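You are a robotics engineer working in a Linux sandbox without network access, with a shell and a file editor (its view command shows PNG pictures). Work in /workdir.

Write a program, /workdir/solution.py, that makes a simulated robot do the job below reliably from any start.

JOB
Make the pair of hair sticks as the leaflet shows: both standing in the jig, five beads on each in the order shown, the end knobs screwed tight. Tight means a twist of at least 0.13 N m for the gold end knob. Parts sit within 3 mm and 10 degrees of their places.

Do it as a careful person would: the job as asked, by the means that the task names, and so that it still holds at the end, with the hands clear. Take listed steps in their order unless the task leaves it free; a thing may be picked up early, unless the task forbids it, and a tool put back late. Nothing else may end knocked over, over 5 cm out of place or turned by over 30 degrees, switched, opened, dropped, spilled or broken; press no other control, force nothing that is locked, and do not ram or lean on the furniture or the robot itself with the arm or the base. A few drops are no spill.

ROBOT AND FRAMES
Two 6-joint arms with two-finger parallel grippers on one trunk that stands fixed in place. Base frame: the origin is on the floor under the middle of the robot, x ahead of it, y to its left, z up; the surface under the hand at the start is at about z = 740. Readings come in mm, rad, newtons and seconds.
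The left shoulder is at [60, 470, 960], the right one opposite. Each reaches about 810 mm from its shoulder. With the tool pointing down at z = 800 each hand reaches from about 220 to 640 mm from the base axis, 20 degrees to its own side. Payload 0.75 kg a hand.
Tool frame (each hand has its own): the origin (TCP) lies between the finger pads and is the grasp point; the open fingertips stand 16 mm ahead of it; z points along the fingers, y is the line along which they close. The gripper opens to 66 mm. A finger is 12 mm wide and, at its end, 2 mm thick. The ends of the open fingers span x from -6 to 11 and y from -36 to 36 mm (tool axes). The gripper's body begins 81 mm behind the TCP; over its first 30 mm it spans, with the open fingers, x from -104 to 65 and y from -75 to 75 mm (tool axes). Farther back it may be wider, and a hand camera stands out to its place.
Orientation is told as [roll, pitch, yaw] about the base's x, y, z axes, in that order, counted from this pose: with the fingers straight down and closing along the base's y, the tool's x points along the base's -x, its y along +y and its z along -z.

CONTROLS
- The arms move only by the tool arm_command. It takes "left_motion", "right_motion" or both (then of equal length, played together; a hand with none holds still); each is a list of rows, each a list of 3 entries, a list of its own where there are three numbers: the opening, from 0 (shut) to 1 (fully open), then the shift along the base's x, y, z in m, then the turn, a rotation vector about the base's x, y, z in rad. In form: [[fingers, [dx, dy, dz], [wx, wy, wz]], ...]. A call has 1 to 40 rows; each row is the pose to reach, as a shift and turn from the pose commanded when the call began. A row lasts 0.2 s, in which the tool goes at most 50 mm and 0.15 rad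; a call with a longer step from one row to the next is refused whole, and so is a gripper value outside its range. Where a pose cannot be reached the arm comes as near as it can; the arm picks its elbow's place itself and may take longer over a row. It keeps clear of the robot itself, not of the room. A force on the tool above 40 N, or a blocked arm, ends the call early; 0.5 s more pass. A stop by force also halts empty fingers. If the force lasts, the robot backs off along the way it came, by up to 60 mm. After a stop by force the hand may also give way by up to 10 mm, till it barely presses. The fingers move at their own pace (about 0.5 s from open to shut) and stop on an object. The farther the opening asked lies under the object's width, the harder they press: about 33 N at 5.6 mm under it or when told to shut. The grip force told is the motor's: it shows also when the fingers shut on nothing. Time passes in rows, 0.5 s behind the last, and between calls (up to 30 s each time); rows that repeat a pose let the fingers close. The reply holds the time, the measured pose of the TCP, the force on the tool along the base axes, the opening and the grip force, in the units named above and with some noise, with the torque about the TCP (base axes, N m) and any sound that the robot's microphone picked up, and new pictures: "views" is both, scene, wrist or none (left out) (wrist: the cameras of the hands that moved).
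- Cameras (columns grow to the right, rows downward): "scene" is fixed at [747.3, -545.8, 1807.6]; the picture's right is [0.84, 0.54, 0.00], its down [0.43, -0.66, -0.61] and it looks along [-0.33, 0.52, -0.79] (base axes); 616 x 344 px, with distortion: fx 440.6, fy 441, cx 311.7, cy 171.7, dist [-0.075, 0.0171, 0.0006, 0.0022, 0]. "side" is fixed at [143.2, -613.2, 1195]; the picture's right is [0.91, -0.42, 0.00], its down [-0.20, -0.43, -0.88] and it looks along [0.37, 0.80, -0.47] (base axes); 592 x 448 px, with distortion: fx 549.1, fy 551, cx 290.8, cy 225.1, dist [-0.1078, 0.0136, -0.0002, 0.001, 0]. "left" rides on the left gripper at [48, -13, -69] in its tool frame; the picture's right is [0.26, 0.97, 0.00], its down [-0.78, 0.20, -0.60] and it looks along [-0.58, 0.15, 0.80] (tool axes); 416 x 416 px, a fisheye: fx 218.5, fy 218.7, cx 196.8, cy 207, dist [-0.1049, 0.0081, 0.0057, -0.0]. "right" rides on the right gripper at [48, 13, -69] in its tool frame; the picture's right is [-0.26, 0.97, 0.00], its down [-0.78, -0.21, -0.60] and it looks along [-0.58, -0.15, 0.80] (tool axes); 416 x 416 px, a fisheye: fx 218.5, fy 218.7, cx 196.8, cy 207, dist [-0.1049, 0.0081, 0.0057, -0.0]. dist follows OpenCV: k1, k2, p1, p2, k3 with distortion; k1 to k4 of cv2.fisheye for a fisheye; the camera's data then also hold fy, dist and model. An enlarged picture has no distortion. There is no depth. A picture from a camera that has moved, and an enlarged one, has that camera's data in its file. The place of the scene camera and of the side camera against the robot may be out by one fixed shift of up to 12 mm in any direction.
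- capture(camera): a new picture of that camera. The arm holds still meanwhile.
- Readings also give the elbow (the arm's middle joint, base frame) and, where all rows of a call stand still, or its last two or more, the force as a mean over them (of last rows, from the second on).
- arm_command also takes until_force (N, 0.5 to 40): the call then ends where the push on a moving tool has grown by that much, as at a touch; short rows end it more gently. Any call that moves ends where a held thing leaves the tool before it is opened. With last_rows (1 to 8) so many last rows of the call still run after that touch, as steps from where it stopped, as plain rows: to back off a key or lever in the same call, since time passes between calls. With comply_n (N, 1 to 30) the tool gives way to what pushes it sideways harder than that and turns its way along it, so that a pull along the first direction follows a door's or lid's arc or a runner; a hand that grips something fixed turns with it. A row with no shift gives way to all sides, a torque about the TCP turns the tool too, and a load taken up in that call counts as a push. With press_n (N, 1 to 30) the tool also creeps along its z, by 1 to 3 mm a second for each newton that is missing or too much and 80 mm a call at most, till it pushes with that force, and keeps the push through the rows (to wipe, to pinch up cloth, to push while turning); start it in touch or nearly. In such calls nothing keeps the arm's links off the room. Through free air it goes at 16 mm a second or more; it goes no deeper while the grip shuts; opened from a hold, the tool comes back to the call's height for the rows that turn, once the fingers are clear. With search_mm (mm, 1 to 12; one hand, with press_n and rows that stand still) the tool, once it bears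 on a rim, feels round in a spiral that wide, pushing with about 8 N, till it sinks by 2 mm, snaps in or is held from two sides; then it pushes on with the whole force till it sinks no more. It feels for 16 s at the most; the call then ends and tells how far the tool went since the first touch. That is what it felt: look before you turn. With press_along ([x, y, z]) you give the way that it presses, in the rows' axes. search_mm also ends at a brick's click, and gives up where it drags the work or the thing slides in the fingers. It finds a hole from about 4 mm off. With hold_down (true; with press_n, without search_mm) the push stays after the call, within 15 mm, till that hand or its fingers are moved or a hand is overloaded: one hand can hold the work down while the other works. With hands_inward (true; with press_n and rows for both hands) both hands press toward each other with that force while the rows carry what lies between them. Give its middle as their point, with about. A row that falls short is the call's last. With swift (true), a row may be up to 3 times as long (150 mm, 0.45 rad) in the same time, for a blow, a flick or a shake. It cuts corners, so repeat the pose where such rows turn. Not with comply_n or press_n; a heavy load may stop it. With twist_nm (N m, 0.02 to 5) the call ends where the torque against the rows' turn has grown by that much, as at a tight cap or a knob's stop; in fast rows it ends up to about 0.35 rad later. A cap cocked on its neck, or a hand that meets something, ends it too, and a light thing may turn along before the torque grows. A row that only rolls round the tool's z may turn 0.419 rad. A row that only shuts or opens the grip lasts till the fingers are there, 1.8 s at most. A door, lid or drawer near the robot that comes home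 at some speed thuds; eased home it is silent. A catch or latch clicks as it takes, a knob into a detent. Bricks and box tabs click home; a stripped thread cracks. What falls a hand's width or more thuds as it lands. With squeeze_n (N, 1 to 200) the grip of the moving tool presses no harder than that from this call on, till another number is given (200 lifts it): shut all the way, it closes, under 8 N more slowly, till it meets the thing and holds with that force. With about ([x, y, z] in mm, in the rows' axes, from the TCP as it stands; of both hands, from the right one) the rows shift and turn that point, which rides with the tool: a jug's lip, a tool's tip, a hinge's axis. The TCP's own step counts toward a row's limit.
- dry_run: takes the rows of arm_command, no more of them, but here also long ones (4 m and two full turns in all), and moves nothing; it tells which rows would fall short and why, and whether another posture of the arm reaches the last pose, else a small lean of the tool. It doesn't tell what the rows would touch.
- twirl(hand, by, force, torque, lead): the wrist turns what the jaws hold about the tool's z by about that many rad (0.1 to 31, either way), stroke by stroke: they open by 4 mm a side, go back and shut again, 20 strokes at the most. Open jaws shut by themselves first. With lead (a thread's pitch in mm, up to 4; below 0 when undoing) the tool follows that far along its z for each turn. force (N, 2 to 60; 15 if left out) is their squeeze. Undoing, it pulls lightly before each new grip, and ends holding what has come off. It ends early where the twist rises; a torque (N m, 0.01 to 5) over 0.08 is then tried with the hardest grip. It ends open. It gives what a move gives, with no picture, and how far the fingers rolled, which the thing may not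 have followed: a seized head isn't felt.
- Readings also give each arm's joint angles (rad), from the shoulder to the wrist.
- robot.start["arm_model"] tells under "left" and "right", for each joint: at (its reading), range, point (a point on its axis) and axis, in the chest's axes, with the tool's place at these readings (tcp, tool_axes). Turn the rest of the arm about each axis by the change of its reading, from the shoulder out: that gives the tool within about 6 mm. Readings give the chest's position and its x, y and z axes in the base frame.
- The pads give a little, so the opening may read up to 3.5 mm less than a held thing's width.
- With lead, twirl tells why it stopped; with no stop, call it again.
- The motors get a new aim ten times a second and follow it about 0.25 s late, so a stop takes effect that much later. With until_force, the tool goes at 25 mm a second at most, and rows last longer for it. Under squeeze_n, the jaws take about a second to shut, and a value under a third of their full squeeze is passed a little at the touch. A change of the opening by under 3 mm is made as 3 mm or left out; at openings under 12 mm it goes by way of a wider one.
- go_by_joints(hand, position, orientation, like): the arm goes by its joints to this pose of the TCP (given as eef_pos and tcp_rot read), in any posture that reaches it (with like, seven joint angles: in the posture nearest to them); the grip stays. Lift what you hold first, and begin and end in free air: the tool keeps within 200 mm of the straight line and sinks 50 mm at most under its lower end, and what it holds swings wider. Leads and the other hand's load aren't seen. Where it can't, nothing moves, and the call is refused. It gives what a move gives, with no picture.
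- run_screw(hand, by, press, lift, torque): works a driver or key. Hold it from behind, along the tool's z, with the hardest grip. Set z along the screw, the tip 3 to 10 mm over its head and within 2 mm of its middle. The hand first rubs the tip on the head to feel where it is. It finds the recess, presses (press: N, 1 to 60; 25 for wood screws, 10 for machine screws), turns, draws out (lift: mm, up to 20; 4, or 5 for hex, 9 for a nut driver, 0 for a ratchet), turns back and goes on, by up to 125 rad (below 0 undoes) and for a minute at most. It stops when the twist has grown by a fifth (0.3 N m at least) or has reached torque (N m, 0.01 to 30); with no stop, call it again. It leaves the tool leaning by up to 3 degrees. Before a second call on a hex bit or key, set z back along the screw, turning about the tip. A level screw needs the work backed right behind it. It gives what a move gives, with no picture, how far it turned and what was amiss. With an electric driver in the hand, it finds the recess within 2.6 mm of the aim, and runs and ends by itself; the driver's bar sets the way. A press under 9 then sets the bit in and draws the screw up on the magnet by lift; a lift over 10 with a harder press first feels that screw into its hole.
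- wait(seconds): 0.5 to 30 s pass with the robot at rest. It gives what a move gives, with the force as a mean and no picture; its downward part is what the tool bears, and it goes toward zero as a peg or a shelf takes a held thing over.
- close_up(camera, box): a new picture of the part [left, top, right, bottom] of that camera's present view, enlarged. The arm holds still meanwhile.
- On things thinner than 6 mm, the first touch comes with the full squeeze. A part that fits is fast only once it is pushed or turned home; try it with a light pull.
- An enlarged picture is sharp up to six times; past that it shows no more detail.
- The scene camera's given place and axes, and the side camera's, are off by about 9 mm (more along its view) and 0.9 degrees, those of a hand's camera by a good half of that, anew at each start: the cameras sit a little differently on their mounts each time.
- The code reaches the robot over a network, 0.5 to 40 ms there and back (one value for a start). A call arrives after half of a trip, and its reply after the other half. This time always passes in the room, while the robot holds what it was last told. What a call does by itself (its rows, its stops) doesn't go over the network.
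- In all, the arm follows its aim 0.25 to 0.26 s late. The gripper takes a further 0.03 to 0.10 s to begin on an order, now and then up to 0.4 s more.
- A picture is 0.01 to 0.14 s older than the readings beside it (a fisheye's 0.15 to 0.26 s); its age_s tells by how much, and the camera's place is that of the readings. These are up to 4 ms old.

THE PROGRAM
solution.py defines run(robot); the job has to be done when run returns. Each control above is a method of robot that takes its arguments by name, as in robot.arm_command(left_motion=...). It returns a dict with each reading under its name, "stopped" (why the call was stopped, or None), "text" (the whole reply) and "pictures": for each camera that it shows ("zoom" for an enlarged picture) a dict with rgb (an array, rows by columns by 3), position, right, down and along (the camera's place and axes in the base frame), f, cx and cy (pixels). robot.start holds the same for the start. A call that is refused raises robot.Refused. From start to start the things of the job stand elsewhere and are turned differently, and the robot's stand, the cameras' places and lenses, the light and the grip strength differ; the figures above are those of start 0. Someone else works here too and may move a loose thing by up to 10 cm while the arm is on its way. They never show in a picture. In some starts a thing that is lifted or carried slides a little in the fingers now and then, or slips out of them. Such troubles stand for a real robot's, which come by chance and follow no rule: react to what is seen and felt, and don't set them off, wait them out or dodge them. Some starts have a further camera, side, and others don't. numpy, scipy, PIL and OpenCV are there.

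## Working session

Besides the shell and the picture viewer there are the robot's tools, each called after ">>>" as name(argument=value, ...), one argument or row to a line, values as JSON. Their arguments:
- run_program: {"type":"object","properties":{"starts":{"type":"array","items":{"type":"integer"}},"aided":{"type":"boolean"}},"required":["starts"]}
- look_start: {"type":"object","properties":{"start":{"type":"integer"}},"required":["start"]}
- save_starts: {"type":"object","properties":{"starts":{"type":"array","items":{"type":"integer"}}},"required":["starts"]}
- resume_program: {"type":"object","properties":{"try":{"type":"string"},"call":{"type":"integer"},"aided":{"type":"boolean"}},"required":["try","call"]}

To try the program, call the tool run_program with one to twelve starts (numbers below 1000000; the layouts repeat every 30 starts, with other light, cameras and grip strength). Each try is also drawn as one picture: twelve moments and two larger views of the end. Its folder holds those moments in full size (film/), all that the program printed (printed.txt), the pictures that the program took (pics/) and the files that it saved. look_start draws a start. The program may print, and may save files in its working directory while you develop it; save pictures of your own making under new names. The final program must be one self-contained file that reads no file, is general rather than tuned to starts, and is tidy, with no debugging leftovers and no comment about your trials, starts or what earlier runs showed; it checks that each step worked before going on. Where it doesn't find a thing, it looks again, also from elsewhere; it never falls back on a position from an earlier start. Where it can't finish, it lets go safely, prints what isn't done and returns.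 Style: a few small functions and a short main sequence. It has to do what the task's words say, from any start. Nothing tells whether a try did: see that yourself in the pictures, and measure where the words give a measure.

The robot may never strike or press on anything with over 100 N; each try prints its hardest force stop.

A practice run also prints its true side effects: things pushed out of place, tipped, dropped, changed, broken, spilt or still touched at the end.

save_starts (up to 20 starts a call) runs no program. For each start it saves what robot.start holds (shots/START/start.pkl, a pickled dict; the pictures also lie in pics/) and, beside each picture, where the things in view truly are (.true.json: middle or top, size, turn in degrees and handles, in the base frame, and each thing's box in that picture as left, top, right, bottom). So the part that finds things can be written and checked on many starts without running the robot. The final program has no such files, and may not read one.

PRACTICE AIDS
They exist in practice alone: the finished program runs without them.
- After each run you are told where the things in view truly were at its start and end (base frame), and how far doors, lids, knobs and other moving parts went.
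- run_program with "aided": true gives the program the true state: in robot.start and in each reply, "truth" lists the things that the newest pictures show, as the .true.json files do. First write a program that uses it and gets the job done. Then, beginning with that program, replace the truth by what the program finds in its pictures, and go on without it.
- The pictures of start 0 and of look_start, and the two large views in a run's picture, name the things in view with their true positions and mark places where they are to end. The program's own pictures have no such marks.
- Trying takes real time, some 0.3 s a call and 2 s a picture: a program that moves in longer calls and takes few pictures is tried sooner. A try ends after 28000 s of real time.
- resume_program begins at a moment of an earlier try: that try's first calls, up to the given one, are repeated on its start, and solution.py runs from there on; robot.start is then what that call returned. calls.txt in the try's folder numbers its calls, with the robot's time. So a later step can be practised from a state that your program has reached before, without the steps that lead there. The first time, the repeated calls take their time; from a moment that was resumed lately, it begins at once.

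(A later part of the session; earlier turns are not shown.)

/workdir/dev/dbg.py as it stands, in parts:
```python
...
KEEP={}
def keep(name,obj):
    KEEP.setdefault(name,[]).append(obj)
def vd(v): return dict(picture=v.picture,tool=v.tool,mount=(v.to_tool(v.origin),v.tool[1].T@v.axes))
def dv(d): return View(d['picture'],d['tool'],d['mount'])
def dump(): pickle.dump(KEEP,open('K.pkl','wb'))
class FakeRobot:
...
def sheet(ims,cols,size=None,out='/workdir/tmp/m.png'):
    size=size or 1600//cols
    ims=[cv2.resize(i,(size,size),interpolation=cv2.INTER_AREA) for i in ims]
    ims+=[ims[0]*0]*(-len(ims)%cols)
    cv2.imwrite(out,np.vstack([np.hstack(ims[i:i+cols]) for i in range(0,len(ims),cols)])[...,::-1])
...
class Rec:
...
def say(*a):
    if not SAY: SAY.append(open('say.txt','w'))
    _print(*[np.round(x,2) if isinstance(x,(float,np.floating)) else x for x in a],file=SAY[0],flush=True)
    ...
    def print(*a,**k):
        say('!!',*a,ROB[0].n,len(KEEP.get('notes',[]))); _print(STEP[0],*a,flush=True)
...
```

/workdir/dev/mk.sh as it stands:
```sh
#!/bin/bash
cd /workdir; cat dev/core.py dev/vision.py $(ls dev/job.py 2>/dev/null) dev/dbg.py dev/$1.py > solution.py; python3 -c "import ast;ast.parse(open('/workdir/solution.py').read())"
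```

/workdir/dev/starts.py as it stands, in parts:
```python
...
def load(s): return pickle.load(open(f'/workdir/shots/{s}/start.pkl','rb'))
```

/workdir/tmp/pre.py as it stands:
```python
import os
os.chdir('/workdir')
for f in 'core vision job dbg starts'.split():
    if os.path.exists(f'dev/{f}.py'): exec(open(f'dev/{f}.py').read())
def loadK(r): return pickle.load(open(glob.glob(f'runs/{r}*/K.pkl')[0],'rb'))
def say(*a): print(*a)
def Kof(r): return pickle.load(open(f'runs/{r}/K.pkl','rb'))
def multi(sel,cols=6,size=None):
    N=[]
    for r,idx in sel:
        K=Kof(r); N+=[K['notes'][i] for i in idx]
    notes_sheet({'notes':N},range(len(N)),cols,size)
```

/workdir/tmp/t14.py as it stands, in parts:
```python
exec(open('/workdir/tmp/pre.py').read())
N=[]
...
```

View /workdir/tmp/m.png

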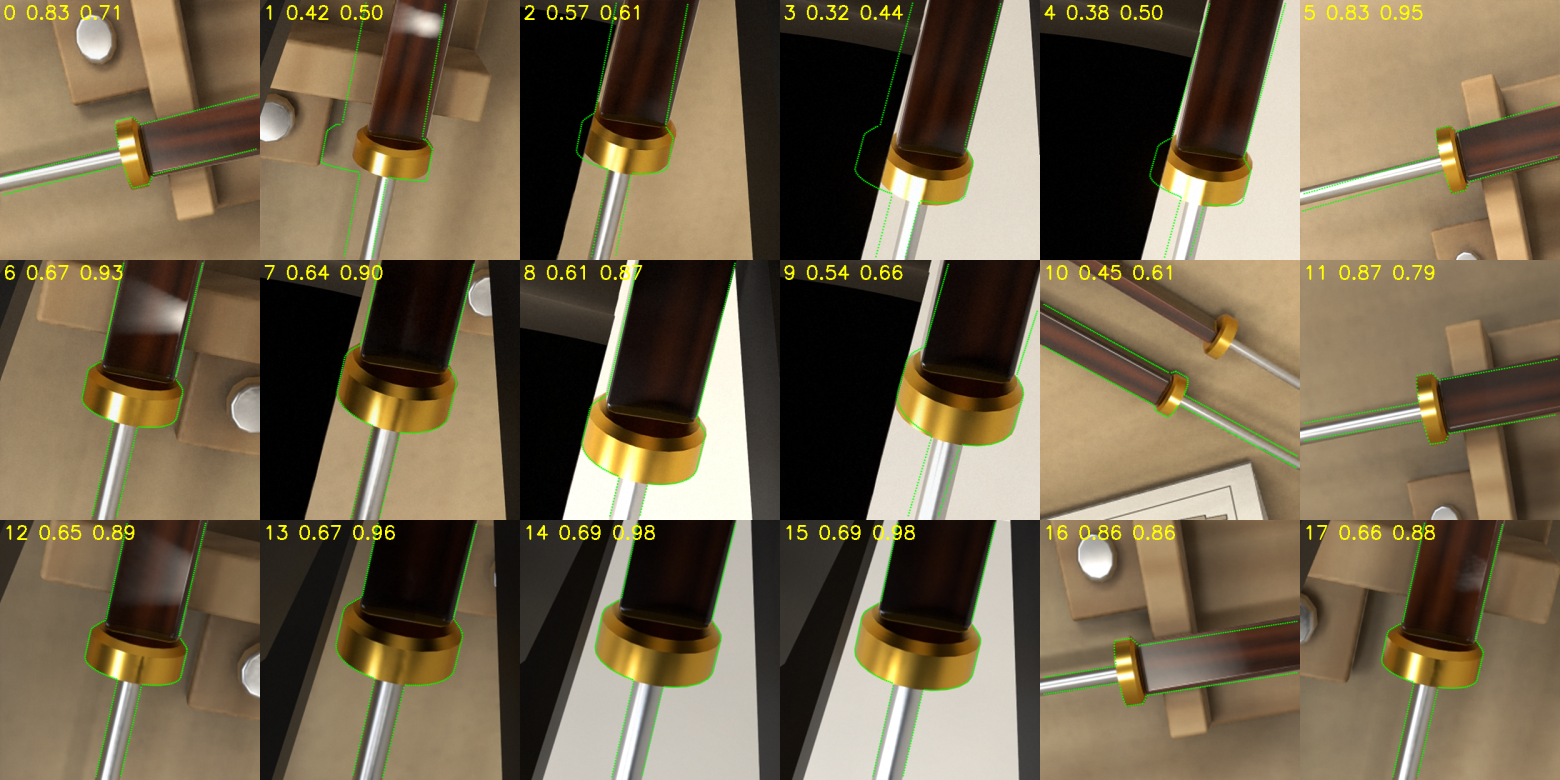

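```bash
cd /workdir; python3 - <<'EOF'
d=open('dev/dbg.py').read()
d=d.replace('''def keep(name,obj):
    KEEP.setdefault(name,[]).append(obj)''','''KF=[]
def keep(name,obj):
    if not KF: KF.append(open('K.pks','wb'))
    KEEP.setdefault(name,[]).append(0); pickle.dump((name,obj),KF[0]); KF[0].flush()''')
d=d.replace("def dump(): pickle.dump(KEEP,open('K.pkl','wb'))","def dump(): say('cpu',time.process_time())")
open('dev/dbg.py','w').write(d)
p=open('tmp/pre.py').read()
p=p.replace("def Kof(r): return pickle.load(open(f'runs/{r}/K.pkl','rb'))","""def Kof(r):
    if os.path.exists(f'runs/{r}/K.pkl'): return pickle.load(open(f'runs/{r}/K.pkl','rb'))
    K={}; f=open(f'runs/{r}/K.pks','rb')
    while True:
        try: n,o=pickle.load(f)
        except Exception: return K
        K.setdefault(n,[]).append(o)""")
open('tmp/pre.py','w').write(p)
EOF
dev/mk.sh w
```

```text
(no output)
```

>>> run_program(
  starts=[61,63,65,68,73,79,62,70],
)

```text
start 61: the program ran to its end; ended at 3052 s after 1348 calls; force stops 0; side effects: none; picture: runs/042_start61/film.png
truly, at the start (base frame, mm): brown hair stick middle [438.0, 302.0, 764.0], turned 0.0 degrees; gold spacer bead middle [436.0, -221.0, 748.0], turned -115.0 degrees; pink barrel bead middle [430.0, -117.0, 751.0], turned -115.0 degrees; white pearl bead middle [462.0, -284.0, 752.0], turned -115.0 degrees; teal faceted bead middle [455.0, -179.0, 751.0], turned -115.0 degrees; purple drum bead middle [371.0, -242.0, 749.0], turned -115.0 degrees; brown hair stick middle [486.0, 302.0, 764.0], turned 0.0 degrees; gold spacer bead middle [520.0, -159.0, 748.0], turned -115.0 degrees; pink barrel bead middle [417.0, -263.0, 751.0], turned -115.0 degrees; white pearl bead middle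 [410.0, -158.0, 752.0], turned -115.0 degrees; teal faceted bead middle [391.0, -200.0, 751.0], turned -115.0 degrees; purple drum bead middle [501.0, -200.0, 749.0], turned -115.0 degrees; gold end knob middle [592.0, 324.0, 757.0], turned -90.0 degrees; gold end knob middle [592.0, 270.0, 757.0], turned -86.0 degrees; orange barrel bead middle [475.0, -138.0, 751.0], turned -115.0 degrees; bead tray middle [446.0, -200.0, 744.0], turned -115.0 degrees
truly, at the end (base frame, mm): brown hair stick middle [522.0, 120.0, 841.0], turned 88.0 degrees; gold spacer bead middle [523.0, 40.0, 871.0], turned 17.0 degrees; pink barrel bead middle [522.0, 120.0, 883.0], turned -102.0 degrees; white pearl bead middle [524.0, 40.0, 898.0], turned -122.0 degrees; teal faceted bead middle [524.0, 39.0, 913.0], turned -142.0 degrees; purple drum bead middle [523.0, 40.0, 925.0], turned -168.0 degrees; brown hair stick middle [523.0, 40.0, 841.0], turned 89.0 degrees; gold spacer bead middle [522.0, 120.0, 871.0], turned -120.0 degrees; pink barrel bead middle [524.0, 40.0, 883.0], turned -121.0 degrees; white pearl bead middle [522.0, 120.0, 898.0], turned -101.0 degrees; teal faceted bead middle [523.0, 121.0, 913.0], turned -98.0 degrees; purple drum bead middle [524.0, 120.0, 925.0], turned -92.0 degrees; gold end knob middle [524.0, 40.0, 941.0], turned 156.0 degrees; gold end knob middle [523.0, 120.0, 941.0], turned -9.0 degrees; green faceted bead middle [481.0, -242.0, 751.0], turned -115.0 degrees; bead tray middle [445.0, -200.0, 744.0], turned -115.0 degrees
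3 Trying again: the stick is not where it should be.
17 END 3052.4

start 63: the program ran to its end; ended at 2698 s after 1266 calls; force stops 0; side effects: none; picture: runs/042_start63/film.png
truly, at the start (base frame, mm): brown hair stick middle [338.0, 302.0, 764.0], turned 0.0 degrees; gold spacer bead middle [381.0, -224.0, 748.0], turned -89.0 degrees; pink barrel bead middle [329.0, -133.0, 751.0], turned -89.0 degrees; white pearl bead middle [432.0, -269.0, 752.0], turned -89.0 degrees; teal faceted bead middle [380.0, -178.0, 751.0], turned -89.0 degrees; purple drum bead middle [332.0, -271.0, 749.0], turned -89.0 degrees; brown hair stick middle [386.0, 302.0, 764.0], turned 0.0 degrees; gold spacer bead middle [429.0, -131.0, 748.0], turned -89.0 degrees; pink barrel bead middle [382.0, -270.0, 751.0], turned -89.0 degrees; white pearl bead middle [330.0, -179.0, 752.0], turned -89.0 degrees; teal faceted bead middle [331.0, -225.0, 751.0], turned -89.0 degrees; purple drum bead middle [430.0, -177.0, 749.0], turned -89.0 degrees; gold end knob middle [496.0, 322.0, 757.0], turned -91.0 degrees; gold end knob middle [535.0, 241.0, 748.0], turned -22.0 degrees; orange barrel bead middle [379.0, -132.0, 751.0], turned -89.0 degrees; bead tray middle [380.0, -201.0, 744.0], turned -89.0 degrees
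truly, at the end (base frame, mm): brown hair stick middle [423.0, 40.0, 841.0], turned 89.0 degrees; gold spacer bead middle [423.0, 40.0, 871.0], turned 120.0 degrees; pink barrel bead middle [422.0, 121.0, 883.0], turned -67.0 degrees; white pearl bead middle [424.0, 40.0, 898.0], turned -132.0 degrees; teal faceted bead middle [424.0, 40.0, 913.0], turned 103.0 degrees; purple drum bead middle [424.0, 40.0, 925.0], turned -109.0 degrees; brown hair stick middle [422.0, 120.0, 841.0], turned 90.0 degrees; gold spacer bead middle [422.0, 120.0, 871.0], turned -61.0 degrees; pink barrel bead middle [424.0, 40.0, 883.0], turned -95.0 degrees; white pearl bead middle [422.0, 120.0, 898.0], turned -37.0 degrees; teal faceted bead middle [422.0, 120.0, 913.0], turned -32.0 degrees; purple drum bead middle [422.0, 120.0, 925.0], turned -28.0 degrees; gold end knob middle [424.0, 40.0, 941.0], turned 134.0 degrees; gold end knob middle [535.0, 241.0, 748.0], turned -22.0 degrees; bandana middle [440.0, -490.0, 744.0], its own corners [[242.0, -586.0, 740.0], [495.0, -506.0, 744.0], [645.0, -440.0, 741.0], [336.0, -571.0, 741.0]], 60% lying open; green faceted bead middle [431.0, -223.0, 751.0], turned -89.0 degrees
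5 Trying again: the gold spacer is not where it was thought to be.
16 Trying again: no loose end knob is to be seen.
16 Trying again: no loose end knob is to be seen.
16 Trying again: no loose end knob is to be seen.
16 Trying again: no loose end knob is to be seen.
16 Trying again: no loose end knob is to be seen.
16 Trying again: no loose end knob is to be seen.
16 Trying again: no loose end knob is to be seen.
16 FAILED setting on the left end knob

start 65: the program ran to its end; ended at 3079 s after 1326 calls; force stops 0; side effects: none; picture: runs/042_start65/film.png
truly, at the start (base frame, mm): brown hair stick middle [388.0, 302.0, 764.0], turned 0.0 degrees; gold spacer bead middle [483.0, -215.0, 748.0], turned -88.0 degrees; pink barrel bead middle [429.0, -125.0, 751.0], turned -88.0 degrees; white pearl bead middle [534.0, -258.0, 752.0], turned -88.0 degrees; teal faceted bead middle [481.0, -169.0, 751.0], turned -88.0 degrees; purple drum bead middle [434.0, -262.0, 749.0], turned -88.0 degrees; brown hair stick middle [436.0, 302.0, 764.0], turned 0.0 degrees; gold spacer bead middle [529.0, -121.0, 748.0], turned -88.0 degrees; pink barrel bead middle [484.0, -260.0, 751.0], turned -88.0 degrees; white pearl bead middle [431.0, -171.0, 752.0], turned -88.0 degrees; teal faceted bead middle [433.0, -217.0, 751.0], turned -88.0 degrees; purple drum bead middle [531.0, -167.0, 749.0], turned -88.0 degrees; gold end knob middle [542.0, 324.0, 757.0], turned -90.0 degrees; gold end knob middle [534.0, 249.0, 755.0], turned 17.0 degrees; orange barrel bead middle [479.0, -123.0, 751.0], turned -88.0 degrees; bead tray middle [482.0, -192.0, 744.0], turned -88.0 degrees
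truly, at the end (base frame, mm): brown hair stick middle [473.0, 120.0, 841.0], turned 90.0 degrees; gold spacer bead middle [474.0, 120.0, 871.0], turned 64.0 degrees; pink barrel bead middle [474.0, 120.0, 883.0], turned -80.0 degrees; white pearl bead middle [474.0, 40.0, 898.0], turned -118.0 degrees; teal faceted bead middle [474.0, 40.0, 913.0], turned -82.0 degrees; purple drum bead middle [474.0, 40.0, 925.0], turned -58.0 degrees; brown hair stick middle [473.0, 40.0, 841.0], turned 89.0 degrees; gold spacer bead middle [474.0, 40.0, 871.0], turned -179.0 degrees; pink barrel bead middle [474.0, 40.0, 883.0], turned -64.0 degrees; white pearl bead middle [474.0, 120.0, 898.0], turned -80.0 degrees; teal faceted bead middle [475.0, 121.0, 913.0], turned -88.0 degrees; purple drum bead middle [474.0, 121.0, 925.0], turned -91.0 degrees; gold end knob middle [474.0, 40.0, 941.0], turned 137.0 degrees; gold end knob middle [474.0, 120.0, 941.0], turned -32.0 degrees; bead tray middle [482.0, -191.0, 744.0], turned -88.0 degrees; bandana middle [490.0, -490.0, 744.0], its own corners [[292.0, -586.0, 740.0], [545.0, -506.0, 744.0], [695.0, -440.0, 741.0], [385.0, -571.0, 741.0]], 60% lying open
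4 Trying again: the gold spacer is not where it was thought to be.
15 The fingers slipped on the seated end knob before they felt the full twist.
17 END 3078.9

start 68: the program ran to its end; ended at 1232 s after 525 calls; force stops 0; side effects: none; picture: runs/042_start68/film.png
truly, at the start (base frame, mm): brown hair stick middle [288.0, 352.0, 764.0], turned 0.0 degrees; gold spacer bead middle [350.0, -180.0, 748.0], turned -117.0 degrees; pink barrel bead middle [347.0, -75.0, 751.0], turned -117.0 degrees; white pearl bead middle [374.0, -244.0, 752.0], turned -117.0 degrees; teal faceted bead middle [371.0, -139.0, 751.0], turned -117.0 degrees; purple drum bead middle [285.0, -198.0, 749.0], turned -117.0 degrees; brown hair stick middle [336.0, 352.0, 764.0], turned 0.0 degrees; gold spacer bead middle [436.0, -121.0, 748.0], turned -117.0 degrees; pink barrel bead middle [329.0, -221.0, 751.0], turned -117.0 degrees; white pearl bead middle [326.0, -116.0, 752.0], turned -117.0 degrees; teal faceted bead middle [306.0, -157.0, 751.0], turned -117.0 degrees; purple drum bead middle [416.0, -162.0, 749.0], turned -117.0 degrees; gold end knob middle [447.0, 373.0, 757.0], turned -86.0 degrees; gold end knob middle [442.0, 326.0, 757.0], turned -90.0 degrees; orange barrel bead middle [392.0, -98.0, 751.0], turned -117.0 degrees; bead tray middle [361.0, -160.0, 744.0], turned -117.0 degrees
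truly, at the end (base frame, mm): brown hair stick middle [372.0, 90.0, 841.0], turned 90.0 degrees; gold spacer bead middle [372.0, 90.0, 871.0], turned 62.0 degrees; pink barrel bead middle [372.0, 89.0, 883.0], turned -105.0 degrees; white pearl bead middle [249.0, 94.0, 748.0], turned -12.0 degrees; teal faceted bead middle [371.0, -139.0, 751.0], turned -117.0 degrees; purple drum bead middle [285.0, -198.0, 749.0], turned -117.0 degrees; brown hair stick middle [372.0, 170.0, 841.0], turned 90.0 degrees; gold spacer bead middle [372.0, 170.0, 871.0], turned 59.0 degrees; pink barrel bead middle [371.0, 170.0, 883.0], turned -170.0 degrees; white pearl bead middle [327.0, -116.0, 752.0], turned -117.0 degrees; teal faceted bead middle [306.0, -157.0, 751.0], turned -117.0 degrees; purple drum bead middle [416.0, -162.0, 749.0], turned -117.0 degrees; gold end knob middle [447.0, 373.0, 757.0], turned -86.0 degrees; gold end knob middle [442.0, 326.0, 757.0], turned -90.0 degrees; bead tray middle [361.0, -160.0, 744.0], turned -117.0 degrees; orange barrel bead middle [392.0, -98.0, 751.0], turned -117.0 degrees
7 Trying again: the pink bead is no longer where it was.
8 Trying again: the white bead is not where it was thought to be.
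8 Trying again: the white bead is no longer where it was.
8 Trying again: the white bead is no longer where it was.
8 Trying again: the white bead is no longer where it was.
8 Trying again: the white bead is no longer where it was.
8 Trying again: the white bead is no longer where it was.
8 Trying again: the white bead is no longer where it was.
8 FAILED threading the right white bead

start 73: the program ran to its end; ended at 2548 s after 1136 calls; force stops 0; side effects: none; picture: runs/042_start73/film.png
truly, at the start (base frame, mm): brown hair stick middle [338.0, 302.0, 764.0], turned 0.0 degrees; gold spacer bead middle [399.0, -214.0, 748.0], turned -81.0 degrees; pink barrel bead middle [334.0, -132.0, 751.0], turned -81.0 degrees; white pearl bead middle [455.0, -252.0, 752.0], turned -81.0 degrees; teal faceted bead middle [391.0, -169.0, 751.0], turned -81.0 degrees; purple drum bead middle [357.0, -268.0, 749.0], turned -81.0 degrees; brown hair stick middle [386.0, 302.0, 764.0], turned 0.0 degrees; gold spacer bead middle [433.0, -115.0, 748.0], turned -81.0 degrees; pink barrel bead middle [406.0, -260.0, 751.0], turned -81.0 degrees; white pearl bead middle [342.0, -177.0, 752.0], turned -81.0 degrees; teal faceted bead middle [349.0, -222.0, 751.0], turned -81.0 degrees; purple drum bead middle [440.0, -161.0, 749.0], turned -81.0 degrees; gold end knob middle [448.0, 373.0, 748.0], turned 140.0 degrees; gold end knob middle [493.0, 274.0, 757.0], turned -93.0 degrees; orange barrel bead middle [384.0, -124.0, 751.0], turned -81.0 degrees; bead tray middle [395.0, -192.0, 744.0], turned -81.0 degrees
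truly, at the end (base frame, mm): brown hair stick middle [422.0, 40.0, 841.0], turned 88.0 degrees; gold spacer bead middle [421.0, 40.0, 871.0], turned -149.0 degrees; pink barrel bead middle [421.0, 121.0, 883.0], turned -63.0 degrees; white pearl bead middle [421.0, 40.0, 898.0], turned -93.0 degrees; teal faceted bead middle [421.0, 40.0, 913.0], turned -71.0 degrees; purple drum bead middle [420.0, 121.0, 925.0], turned -54.0 degrees; brown hair stick middle [421.0, 120.0, 841.0], turned 90.0 degrees; gold spacer bead middle [420.0, 120.0, 871.0], turned -100.0 degrees; pink barrel bead middle [421.0, 40.0, 883.0], turned -77.0 degrees; white pearl bead middle [420.0, 120.0, 898.0], turned -56.0 degrees; teal faceted bead middle [419.0, 121.0, 913.0], turned -78.0 degrees; purple drum bead middle [422.0, 40.0, 925.0], turned -91.0 degrees; gold end knob middle [268.0, 96.0, 748.0], turned 4.0 degrees; gold end knob middle [422.0, 40.0, 941.0], turned -44.0 degrees; orange barrel bead middle [391.0, -122.0, 751.0], turned -82.0 degrees; bead tray middle [400.0, -191.0, 744.0], turned -82.0 degrees
16 Trying again: the left arm finds no free way to [314.  57. 804.].
16 Trying again: the end knob is not where it was thought to be.
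16 Trying again: the end knob is not where it was thought to be.
16 Trying again: the end knob is not where it was thought to be.
16 Trying again: the end knob is not where it was thought to be.
16 Trying again: the end knob is not where it was thought to be.
16 Trying again: the end knob is not where it was thought to be.
16 FAILED setting on the left end knob

start 79: the program ran to its end; ended at 2175 s after 926 calls; force stops 0; side effects: none; picture: runs/042_start79/film.png
truly, at the start (base frame, mm): brown hair stick middle [288.0, 402.0, 764.0], turned 0.0 degrees; gold spacer bead middle [328.0, -119.0, 748.0], turned -83.0 degrees; pink barrel bead middle [267.0, -34.0, 751.0], turned -83.0 degrees; white pearl bead middle [383.0, -158.0, 752.0], turned -83.0 degrees; teal faceted bead middle [322.0, -73.0, 751.0], turned -83.0 degrees; purple drum bead middle [284.0, -171.0, 749.0], turned -83.0 degrees; brown hair stick middle [336.0, 402.0, 764.0], turned 0.0 degrees; gold spacer bead middle [366.0, -21.0, 748.0], turned -83.0 degrees; pink barrel bead middle [334.0, -165.0, 751.0], turned -83.0 degrees; white pearl bead middle [273.0, -79.0, 752.0], turned -83.0 degrees; teal faceted bead middle [278.0, -125.0, 751.0], turned -83.0 degrees; purple drum bead middle [372.0, -67.0, 749.0], turned -83.0 degrees; gold end knob middle [446.0, 437.0, 757.0], turned -14.0 degrees; gold end knob middle [439.0, 378.0, 757.0], turned -99.0 degrees; orange barrel bead middle [317.0, -28.0, 751.0], turned -83.0 degrees; bead tray middle [325.0, -96.0, 744.0], turned -83.0 degrees
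truly, at the end (base frame, mm): brown hair stick middle [372.0, 220.0, 841.0], turned 87.0 degrees; gold spacer bead middle [373.0, 141.0, 871.0], turned -58.0 degrees; pink barrel bead middle [374.0, 141.0, 883.0], turned -3.0 degrees; white pearl bead middle [374.0, 141.0, 898.0], turned 164.0 degrees; teal faceted bead middle [372.0, 220.0, 913.0], turned -52.0 degrees; purple drum bead middle [374.0, 141.0, 925.0], turned -63.0 degrees; brown hair stick middle [373.0, 140.0, 841.0], turned 89.0 degrees; gold spacer bead middle [372.0, 220.0, 871.0], turned -125.0 degrees; pink barrel bead middle [372.0, 220.0, 883.0], turned -58.0 degrees; white pearl bead middle [372.0, 220.0, 898.0], turned -6.0 degrees; teal faceted bead middle [374.0, 141.0, 913.0], turned -76.0 degrees; purple drum bead middle [372.0, 220.0, 925.0], turned -86.0 degrees; gold end knob middle [373.0, 142.0, 941.0], turned -54.0 degrees; gold end knob middle [373.0, 220.0, 941.0], turned -44.0 degrees; bandana middle [390.0, -390.0, 744.0], its own corners [[192.0, -486.0, 740.0], [445.0, -406.0, 744.0], [595.0, -340.0, 741.0], [285.0, -471.0, 741.0]], 60% lying open; green faceted bead middle [383.0, -111.0, 751.0], turned -82.0 degrees
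17 END 2175.2

start 62: the program ran to its end; ended at 617 s after 287 calls; force stops 0; side effects: stick is still touched; picture: runs/042_start62/film.png
truly, at the start (base frame, mm): brown hair stick middle [338.0, 302.0, 764.0], turned 0.0 degrees; gold spacer bead middle [391.0, -170.0, 748.0], turned -82.0 degrees; pink barrel bead middle [328.0, -86.0, 751.0], turned -82.0 degrees; white pearl bead middle [447.0, -208.0, 752.0], turned -82.0 degrees; teal faceted bead middle [384.0, -124.0, 751.0], turned -82.0 degrees; purple drum bead middle [348.0, -222.0, 749.0], turned -82.0 degrees; brown hair stick middle [386.0, 302.0, 764.0], turned 0.0 degrees; gold spacer bead middle [427.0, -71.0, 748.0], turned -82.0 degrees; pink barrel bead middle [397.0, -215.0, 751.0], turned -82.0 degrees; white pearl bead middle [335.0, -131.0, 752.0], turned -82.0 degrees; teal faceted bead middle [341.0, -177.0, 751.0], turned -82.0 degrees; purple drum bead middle [434.0, -117.0, 749.0], turned -82.0 degrees; gold end knob middle [493.0, 346.0, 757.0], turned 69.0 degrees; gold end knob middle [495.0, 277.0, 757.0], turned -92.0 degrees; orange barrel bead middle [377.0, -79.0, 751.0], turned -82.0 degrees; bead tray middle [387.0, -147.0, 744.0], turned -82.0 degrees
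truly, at the end (base frame, mm): brown hair stick middle [345.0, 302.0, 799.0], turned 1.0 degrees; gold spacer bead middle [391.0, -170.0, 748.0], turned -82.0 degrees; pink barrel bead middle [328.0, -86.0, 751.0], turned -82.0 degrees; white pearl bead middle [447.0, -208.0, 752.0], turned -82.0 degrees; teal faceted bead middle [384.0, -124.0, 751.0], turned -82.0 degrees; purple drum bead middle [348.0, -222.0, 749.0], turned -82.0 degrees; brown hair stick middle [386.0, 302.0, 764.0], turned 0.0 degrees; gold spacer bead middle [427.0, -71.0, 748.0], turned -82.0 degrees; pink barrel bead middle [397.0, -215.0, 751.0], turned -82.0 degrees; white pearl bead middle [335.0, -131.0, 752.0], turned -82.0 degrees; teal faceted bead middle [341.0, -177.0, 751.0], turned -82.0 degrees; purple drum bead middle [434.0, -117.0, 749.0], turned -82.0 degrees; gold end knob middle [493.0, 346.0, 757.0], turned 69.0 degrees; gold end knob middle [495.0, 277.0, 757.0], turned -92.0 degrees; bandana middle [440.0, -490.0, 744.0], its own corners [[242.0, -586.0, 740.0], [495.0, -506.0, 744.0], [645.0, -440.0, 741.0], [336.0, -571.0, 741.0]], 60% lying open; green faceted bead middle [440.0, -162.0, 751.0], turned -82.0 degrees
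2 Trying again: the stick is not where it should be.
2 Trying again: the stick is not where it should be.
2 Trying again: the stick is not where it should be.
2 Trying again: the stick is not where it should be.
2 Trying again: the stick is not where it should be.
2 Trying again: the stick is not where it should be.
2 Trying again: the stick is not where it should be.
2 FAILED standing the right stick in the jig

start 70: the program ran to its end; ended at 586 s after 279 calls; force stops 0; side effects: stick is still touched; picture: runs/042_start70/film.png
truly, at the start (base frame, mm): brown hair stick middle [338.0, 302.0, 764.0], turned 0.0 degrees; gold spacer bead middle [370.0, -228.0, 748.0], turned -110.0 degrees; pink barrel bead middle [355.0, -125.0, 751.0], turned -110.0 degrees; white pearl bead middle [401.0, -289.0, 752.0], turned -110.0 degrees; teal faceted bead middle [386.0, -185.0, 751.0], turned -110.0 degrees; purple drum bead middle [307.0, -254.0, 749.0], turned -110.0 degrees; brown hair stick middle [386.0, 302.0, 764.0], turned 0.0 degrees; gold spacer bead middle [449.0, -159.0, 748.0], turned -110.0 degrees; pink barrel bead middle [354.0, -272.0, 751.0], turned -110.0 degrees; white pearl bead middle [339.0, -168.0, 752.0], turned -110.0 degrees; teal faceted bead middle [323.0, -211.0, 751.0], turned -110.0 degrees; purple drum bead middle [433.0, -202.0, 749.0], turned -110.0 degrees; gold end knob middle [488.0, 331.0, 757.0], turned -91.0 degrees; gold end knob middle [497.0, 277.0, 757.0], turned -90.0 degrees; orange barrel bead middle [402.0, -142.0, 751.0], turned -110.0 degrees; bead tray middle [378.0, -207.0, 744.0], turned -110.0 degrees
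truly, at the end (base frame, mm): brown hair stick middle [341.0, 301.0, 798.0], turned 0.0 degrees; gold spacer bead middle [370.0, -228.0, 748.0], turned -110.0 degrees; pink barrel bead middle [355.0, -125.0, 751.0], turned -110.0 degrees; white pearl bead middle [401.0, -289.0, 752.0], turned -110.0 degrees; teal faceted bead middle [386.0, -185.0, 751.0], turned -110.0 degrees; purple drum bead middle [307.0, -254.0, 749.0], turned -110.0 degrees; brown hair stick middle [386.0, 302.0, 764.0], turned 0.0 degrees; gold spacer bead middle [449.0, -159.0, 748.0], turned -110.0 degrees; pink barrel bead middle [354.0, -272.0, 751.0], turned -110.0 degrees; white pearl bead middle [339.0, -168.0, 752.0], turned -110.0 degrees; teal faceted bead middle [323.0, -211.0, 751.0], turned -110.0 degrees; purple drum bead middle [433.0, -202.0, 749.0], turned -110.0 degrees; gold end knob middle [488.0, 331.0, 757.0], turned -91.0 degrees; gold end knob middle [497.0, 277.0, 757.0], turned -90.0 degrees; green faceted bead middle [417.0, -246.0, 751.0], turned -110.0 degrees; bead tray middle [378.0, -207.0, 744.0], turned -110.0 degrees
2 Trying again: the stick is not where it should be.
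2 Trying again: the stick is not where it should be.
2 Trying again: the stick is not where it should be.
2 Trying again: the stick is not where it should be.
2 Trying again: the stick is not where it should be.
2 Trying again: the stick is not where it should be.
2 Trying again: the stick is not where it should be.
2 FAILED standing the right stick in the jig
```

```bash
cd /workdir; for s in 61 63 65 68 73 79 62 70; do echo $s $(grep -E "^cpu" runs/042_start$s/say.txt); done; head -30 runs/042_start62/say.txt; grep -n -B6 -A8 '!!' runs/042_start61/say.txt | head -40; python3 - <<'EOF'
exec(open('/workdir/tmp/pre.py').read())
def bad(r,thr,name):
    K=Kof(r); return [i for i,n in enumerate(K['notes']) if n[0]==name and n[4]<thr]
sel=[(r,bad(r,0.75,'stick')[:6]) for r in ('042_start62','042_start70','042_start61','042_start63','042_start65','042_start68','042_start73','042_start79')]
print(sel); multi(sel,6,260)
EOF
```

```text
61 cpu 162.14
63 cpu 247.92
65 cpu 204.71
68 cpu 120.11
73 cpu 251.49
79 cpu 129.1
62 cpu 74.03
70 cpu 67.14
=== 0 calibrating the arms 0 0 0
matches 3116 [ -0.    -0.01  -0.36 -11.1   -8.68  -2.44]
matches 7557 [ -0.     0.51   1.83 -51.95  -0.79 -47.37]
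=== 1 finding the jig 125.6 59 0
=== 2 standing the right stick in the jig 153.1 78 8
slot [426.64  42.65 817.99] [ 0.79  0.58 -0.66]
stick [341.22 280.44 763.91] [ 0. -1.  0.] 0.0
stick [341.12 279.4  763.64] [ 0. -1.  0.] 0.0
!! Trying again: the stick is not where it should be. 105 18
put [ 1.15 -1.01  0.02] [-3.1  2.8  2.4]
slot [425.81  42.47 818.7 ] [-0.04  0.4   0.04]
stick [342.21 280.52 763.82] [ 0.01 -1.    0.  ] 0.01
stick [342.02 279.13 763.75] [ 0.01 -1.    0.  ] 0.04
!! Trying again: the stick is not where it should be. 136 28
put [ 1.39 -1.2  -0.1 ] [-1.8  1.2  4.5]
slot [425.62  42.47 818.65] [-0.23  0.4   0.  ]
stick [342.87 280.83 764.  ] [ 0.02 -1.    0.  ] 0.03
stick [342.67 279.42 763.9 ] [ 0.01 -1.    0.  ] 0.11
!! Trying again: the stick is not where it should be. 167 38
put [ 0.73 -0.22 -0.13] [-1.2  0.   7.1]
slot [425.32  42.4  818.75] [-0.52  0.33  0.09]
stick [344.67 280.71 763.99] [ 0.02 -1.    0.  ] 0.01
stick [344.59 279.38 763.95] [ 0.01 -1.    0.  ] 0.01
!! Trying again: the stick is not where it should be. 196 48
put [0.07 0.16 0.07] [-4.   3.   1.2]
slot [425.88  42.35 818.47] [ 0.03  0.28 -0.18]
stick [345.49 280.6  763.86] [ 0.02 -1.    0.  ] 0.0
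stick [345.17 279.55 763.85] [ 0.01 -1.    0.  ] 0.05
!! Trying again: the stick is not where it should be. 225 58
put [ 0.61 -0.24  0.14] [-2.8  1.1  5.2]
17-down [  0.1   -0.55 -60.72] [-4.2  3.9  2.1]
18-in slot [ 1.06  0.53 -0.38] 0.97
19-=== 3 standing the left stick in the jig 271.7 134 27
20-slot [529.4  124.77 818.31] [ 0.06  0.44 -0.84]
21-stick [444.18 282.41 763.06] [ 0.01 -1.    0.01] 0.02
22-stick [444.08 280.95 762.98] [ 0.01 -1.    0.01] 0.0
23:!! Trying again: the stick is not where it should be. 160 37
24-put [ 0.79  0.06 -0.07] [ 0.4 -1.4  1.1]
25-slot [527.69 124.21 819.19] [-1.65 -0.12  0.04]
26-stick [445.41 282.   762.9 ] [ 0.02 -1.    0.  ] 0.1
27-stick [444.82 280.45 762.78] [ 0.01 -1.    0.01] 0.01
28-stick [445.67 280.71 797.37] [ 0.02 -1.    0.  ] 0.68
29-in hand [-25.83   0.82 -10.86] [-0.9   0.   -0.44]
30-stick [527.64 122.74 971.94] [-0.  0.  1.] 0.56
31-in hand [-26.14   0.85 -10.87] [-0.9   0.   -0.43]
--
342-grip [ 0.17  0.9  -4.05] 14.9
343-held [-0.01 -0.   10.61] [ 0.77  0.76 10.22] [-0.01 -0.01  1.  ] 0.69 14.9
344-gap [ 0.01 -0.31  1.  ] 0.6
345-grip [ 0.16 -1.09 -0.69] 14.7
346-held [-0.01 -0.   10.61] [-0.15  0.86 10.04] [-0.01 -0.02  1.  ] 0.69 14.7
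347-gap [-0.07  0.05  0.65] 0.55
348:!! END 3052.4 1348 236
349-cpu 162.14
[('042_start62', [11, 17, 27, 37, 47, 57]), ('042_start70', [17, 27, 37, 47, 57, 67]), ('042_start61', [11, 17, 20, 23, 36, 46]), ('042_start63', [37]), ('042_start65', []), ('042_start68', []), ('042_start73', [11, 30, 37]), ('042_start79', [])]
```

View /workdir/tmp/m.png

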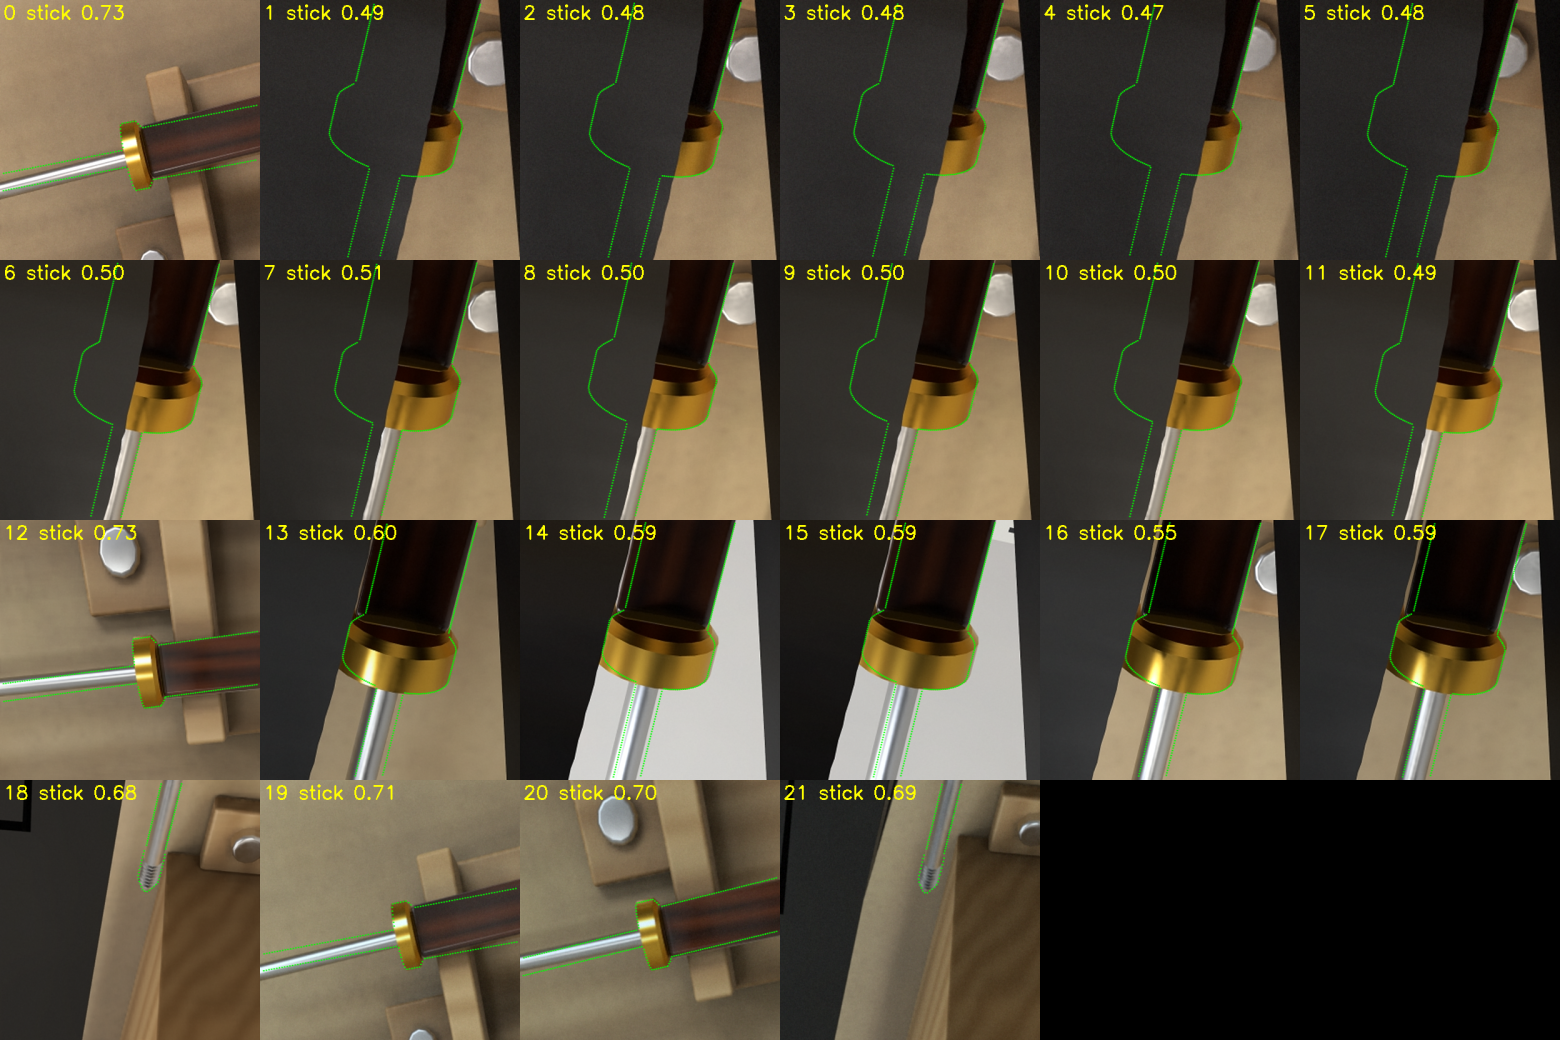

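```bash
cd /workdir; python3 - <<'EOF'
exec(open('/workdir/tmp/pre.py').read())
ims=[]
for s in (61,63,65,68,73,79,62,70):
    n,st,more=pickle.load(open(f'runs/042_start{s}/ck_1.pkl','rb'))
    print(s,st[0]['mount'][0],st[0]['told_mount'][0],st[1]['mount'][0],st[1]['told_mount'][0], st[1]['shift'])
    fs=sorted(glob.glob(f'runs/042_start{s}/pics/*left.png'))
    ims.append(cv2.imread(fs[3])[...,::-1])
sheet(ims,4,390)
EOF
grep -h "in hand" runs/042_start*/say.txt | head -40
```

```text
61 [ 46.63 -14.32 -71.9 ] [ 47.84 -12.6  -69.32] [ 36.56  15.35 -63.  ] [ 47.71  12.69 -69.46] [17.82 -5.01 -0.38]
63 [ 46.57 -13.59 -72.16] [ 47.75 -12.67 -69.32] [ 47.06  14.48 -70.15] [ 47.82  12.71 -69.39] [-6.98 -9.91  0.73]
65 [ 51.31 -12.86 -69.47] [ 47.7  -12.66 -69.45] [ 49.22  16.56 -75.33] [ 47.75  12.55 -69.4 ] [-3.23  7.29 -1.82]
68 [ 42.55 -13.11 -64.51] [ 47.88 -12.58 -69.04] [ 45.42  14.71 -70.75] [ 47.78  12.66 -69.6 ] [4.13 0.87 0.35]
73 [ 52.88 -13.08 -68.83] [ 47.85 -12.57 -69.33] [ 50.77  15.21 -78.79] [ 47.82  12.76 -69.31] [-7.04 13.78 -3.44]
79 [ 47.01  -9.91 -68.83] [ 47.75 -12.71 -69.46] [ 51.43  15.72 -71.57] [ 47.87  12.67 -69.28] [11.19  2.19  0.31]
62 [ 45.83 -18.08 -72.47] [ 47.8  -12.65 -69.21] [ 45.36  13.56 -64.78] [ 47.7   12.66 -69.36] [-3.55  8.94 -2.16]
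70 [ 42.6  -15.6  -66.52] [ 47.9  -12.77 -69.34] [ 34.98   6.56 -59.65] [ 47.83  12.65 -69.42] [-3.84 -9.54 -0.05]
in hand [-27.28   0.72 -10.03] [-0.9  -0.   -0.43]
in hand [-26.87   0.82 -10.  ] [-0.9  -0.   -0.43]
in hand [-27.62   0.89 -10.01] [-0.9   0.   -0.43]
in hand [-25.83   0.82 -10.86] [-0.9   0.   -0.44]
in hand [-26.14   0.85 -10.87] [-0.9   0.   -0.43]
in hand [-25.81   0.64 -11.17] [-0.9  -0.   -0.43]
in hand [-25.41   0.75 -11.46] [-0.9   0.   -0.44]
in hand [-26.12   0.87  -8.4 ] [-0.89  0.   -0.45]
in hand [-26.57   0.81  -8.43] [-0.9   0.   -0.44]
in hand [-25.77   0.48  -9.61] [-0.9  -0.   -0.44]
in hand [-25.84   0.91  -9.27] [-0.9   0.   -0.43]
in hand [-25.52   0.71  -9.41] [-0.9   0.   -0.43]
in hand [-25.97   0.23 -11.37] [-0.9  -0.   -0.44]
in hand [-28.09   0.96  -9.5 ] [-0.91  0.   -0.41]
in hand [-28.08   0.99  -9.41] [-0.91  0.   -0.41]
in hand [-25.04   0.59 -10.34] [-0.9   0.   -0.44]
in hand [-25.36   0.7  -10.11] [-0.9   0.   -0.44]
in hand [-25.54   0.71 -10.24] [-0.9   0.   -0.44]
in hand [-26.42   0.11 -10.79] [-0.9   0.   -0.44]
in hand [-25.93   0.23 -10.84] [-0.9   0.   -0.44]
in hand [-26.25   0.58 -11.14] [-0.9   0.   -0.44]
in hand [-26.26   0.26 -10.68] [-0.9  -0.   -0.44]
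in hand [-26.79   0.71  -9.09] [-0.9   0.01 -0.44]
in hand [-26.58   0.49  -9.3 ] [-0.89  0.01 -0.45]
in hand [-25.34   0.04 -11.94] [-0.89 -0.   -0.45]
in hand [-23.77   0.26 -11.33] [-0.89  0.   -0.45]
in hand [-23.8    0.24 -11.55] [-0.89  0.   -0.45]
in hand [-25.41   0.53 -11.32] [-0.9   0.   -0.44]
in hand [-25.77   0.51 -11.67] [-0.9   0.   -0.44]
in hand [-25.55   0.25 -11.75] [-0.9   0.   -0.44]
in hand [-26.22   0.57  -9.48] [-0.9   0.   -0.44]
in hand [-26.4    0.04  -9.11] [-0.9  -0.   -0.44]
in hand [-26.16   0.36  -9.21] [-0.9  -0.   -0.44]
in hand [-25.72   0.32  -9.8 ] [-0.9   0.   -0.44]
in hand [-25.7    0.04  -9.51] [-0.9  -0.   -0.44]
in hand [-25.75   0.55  -9.74] [-0.9   0.   -0.44]
```

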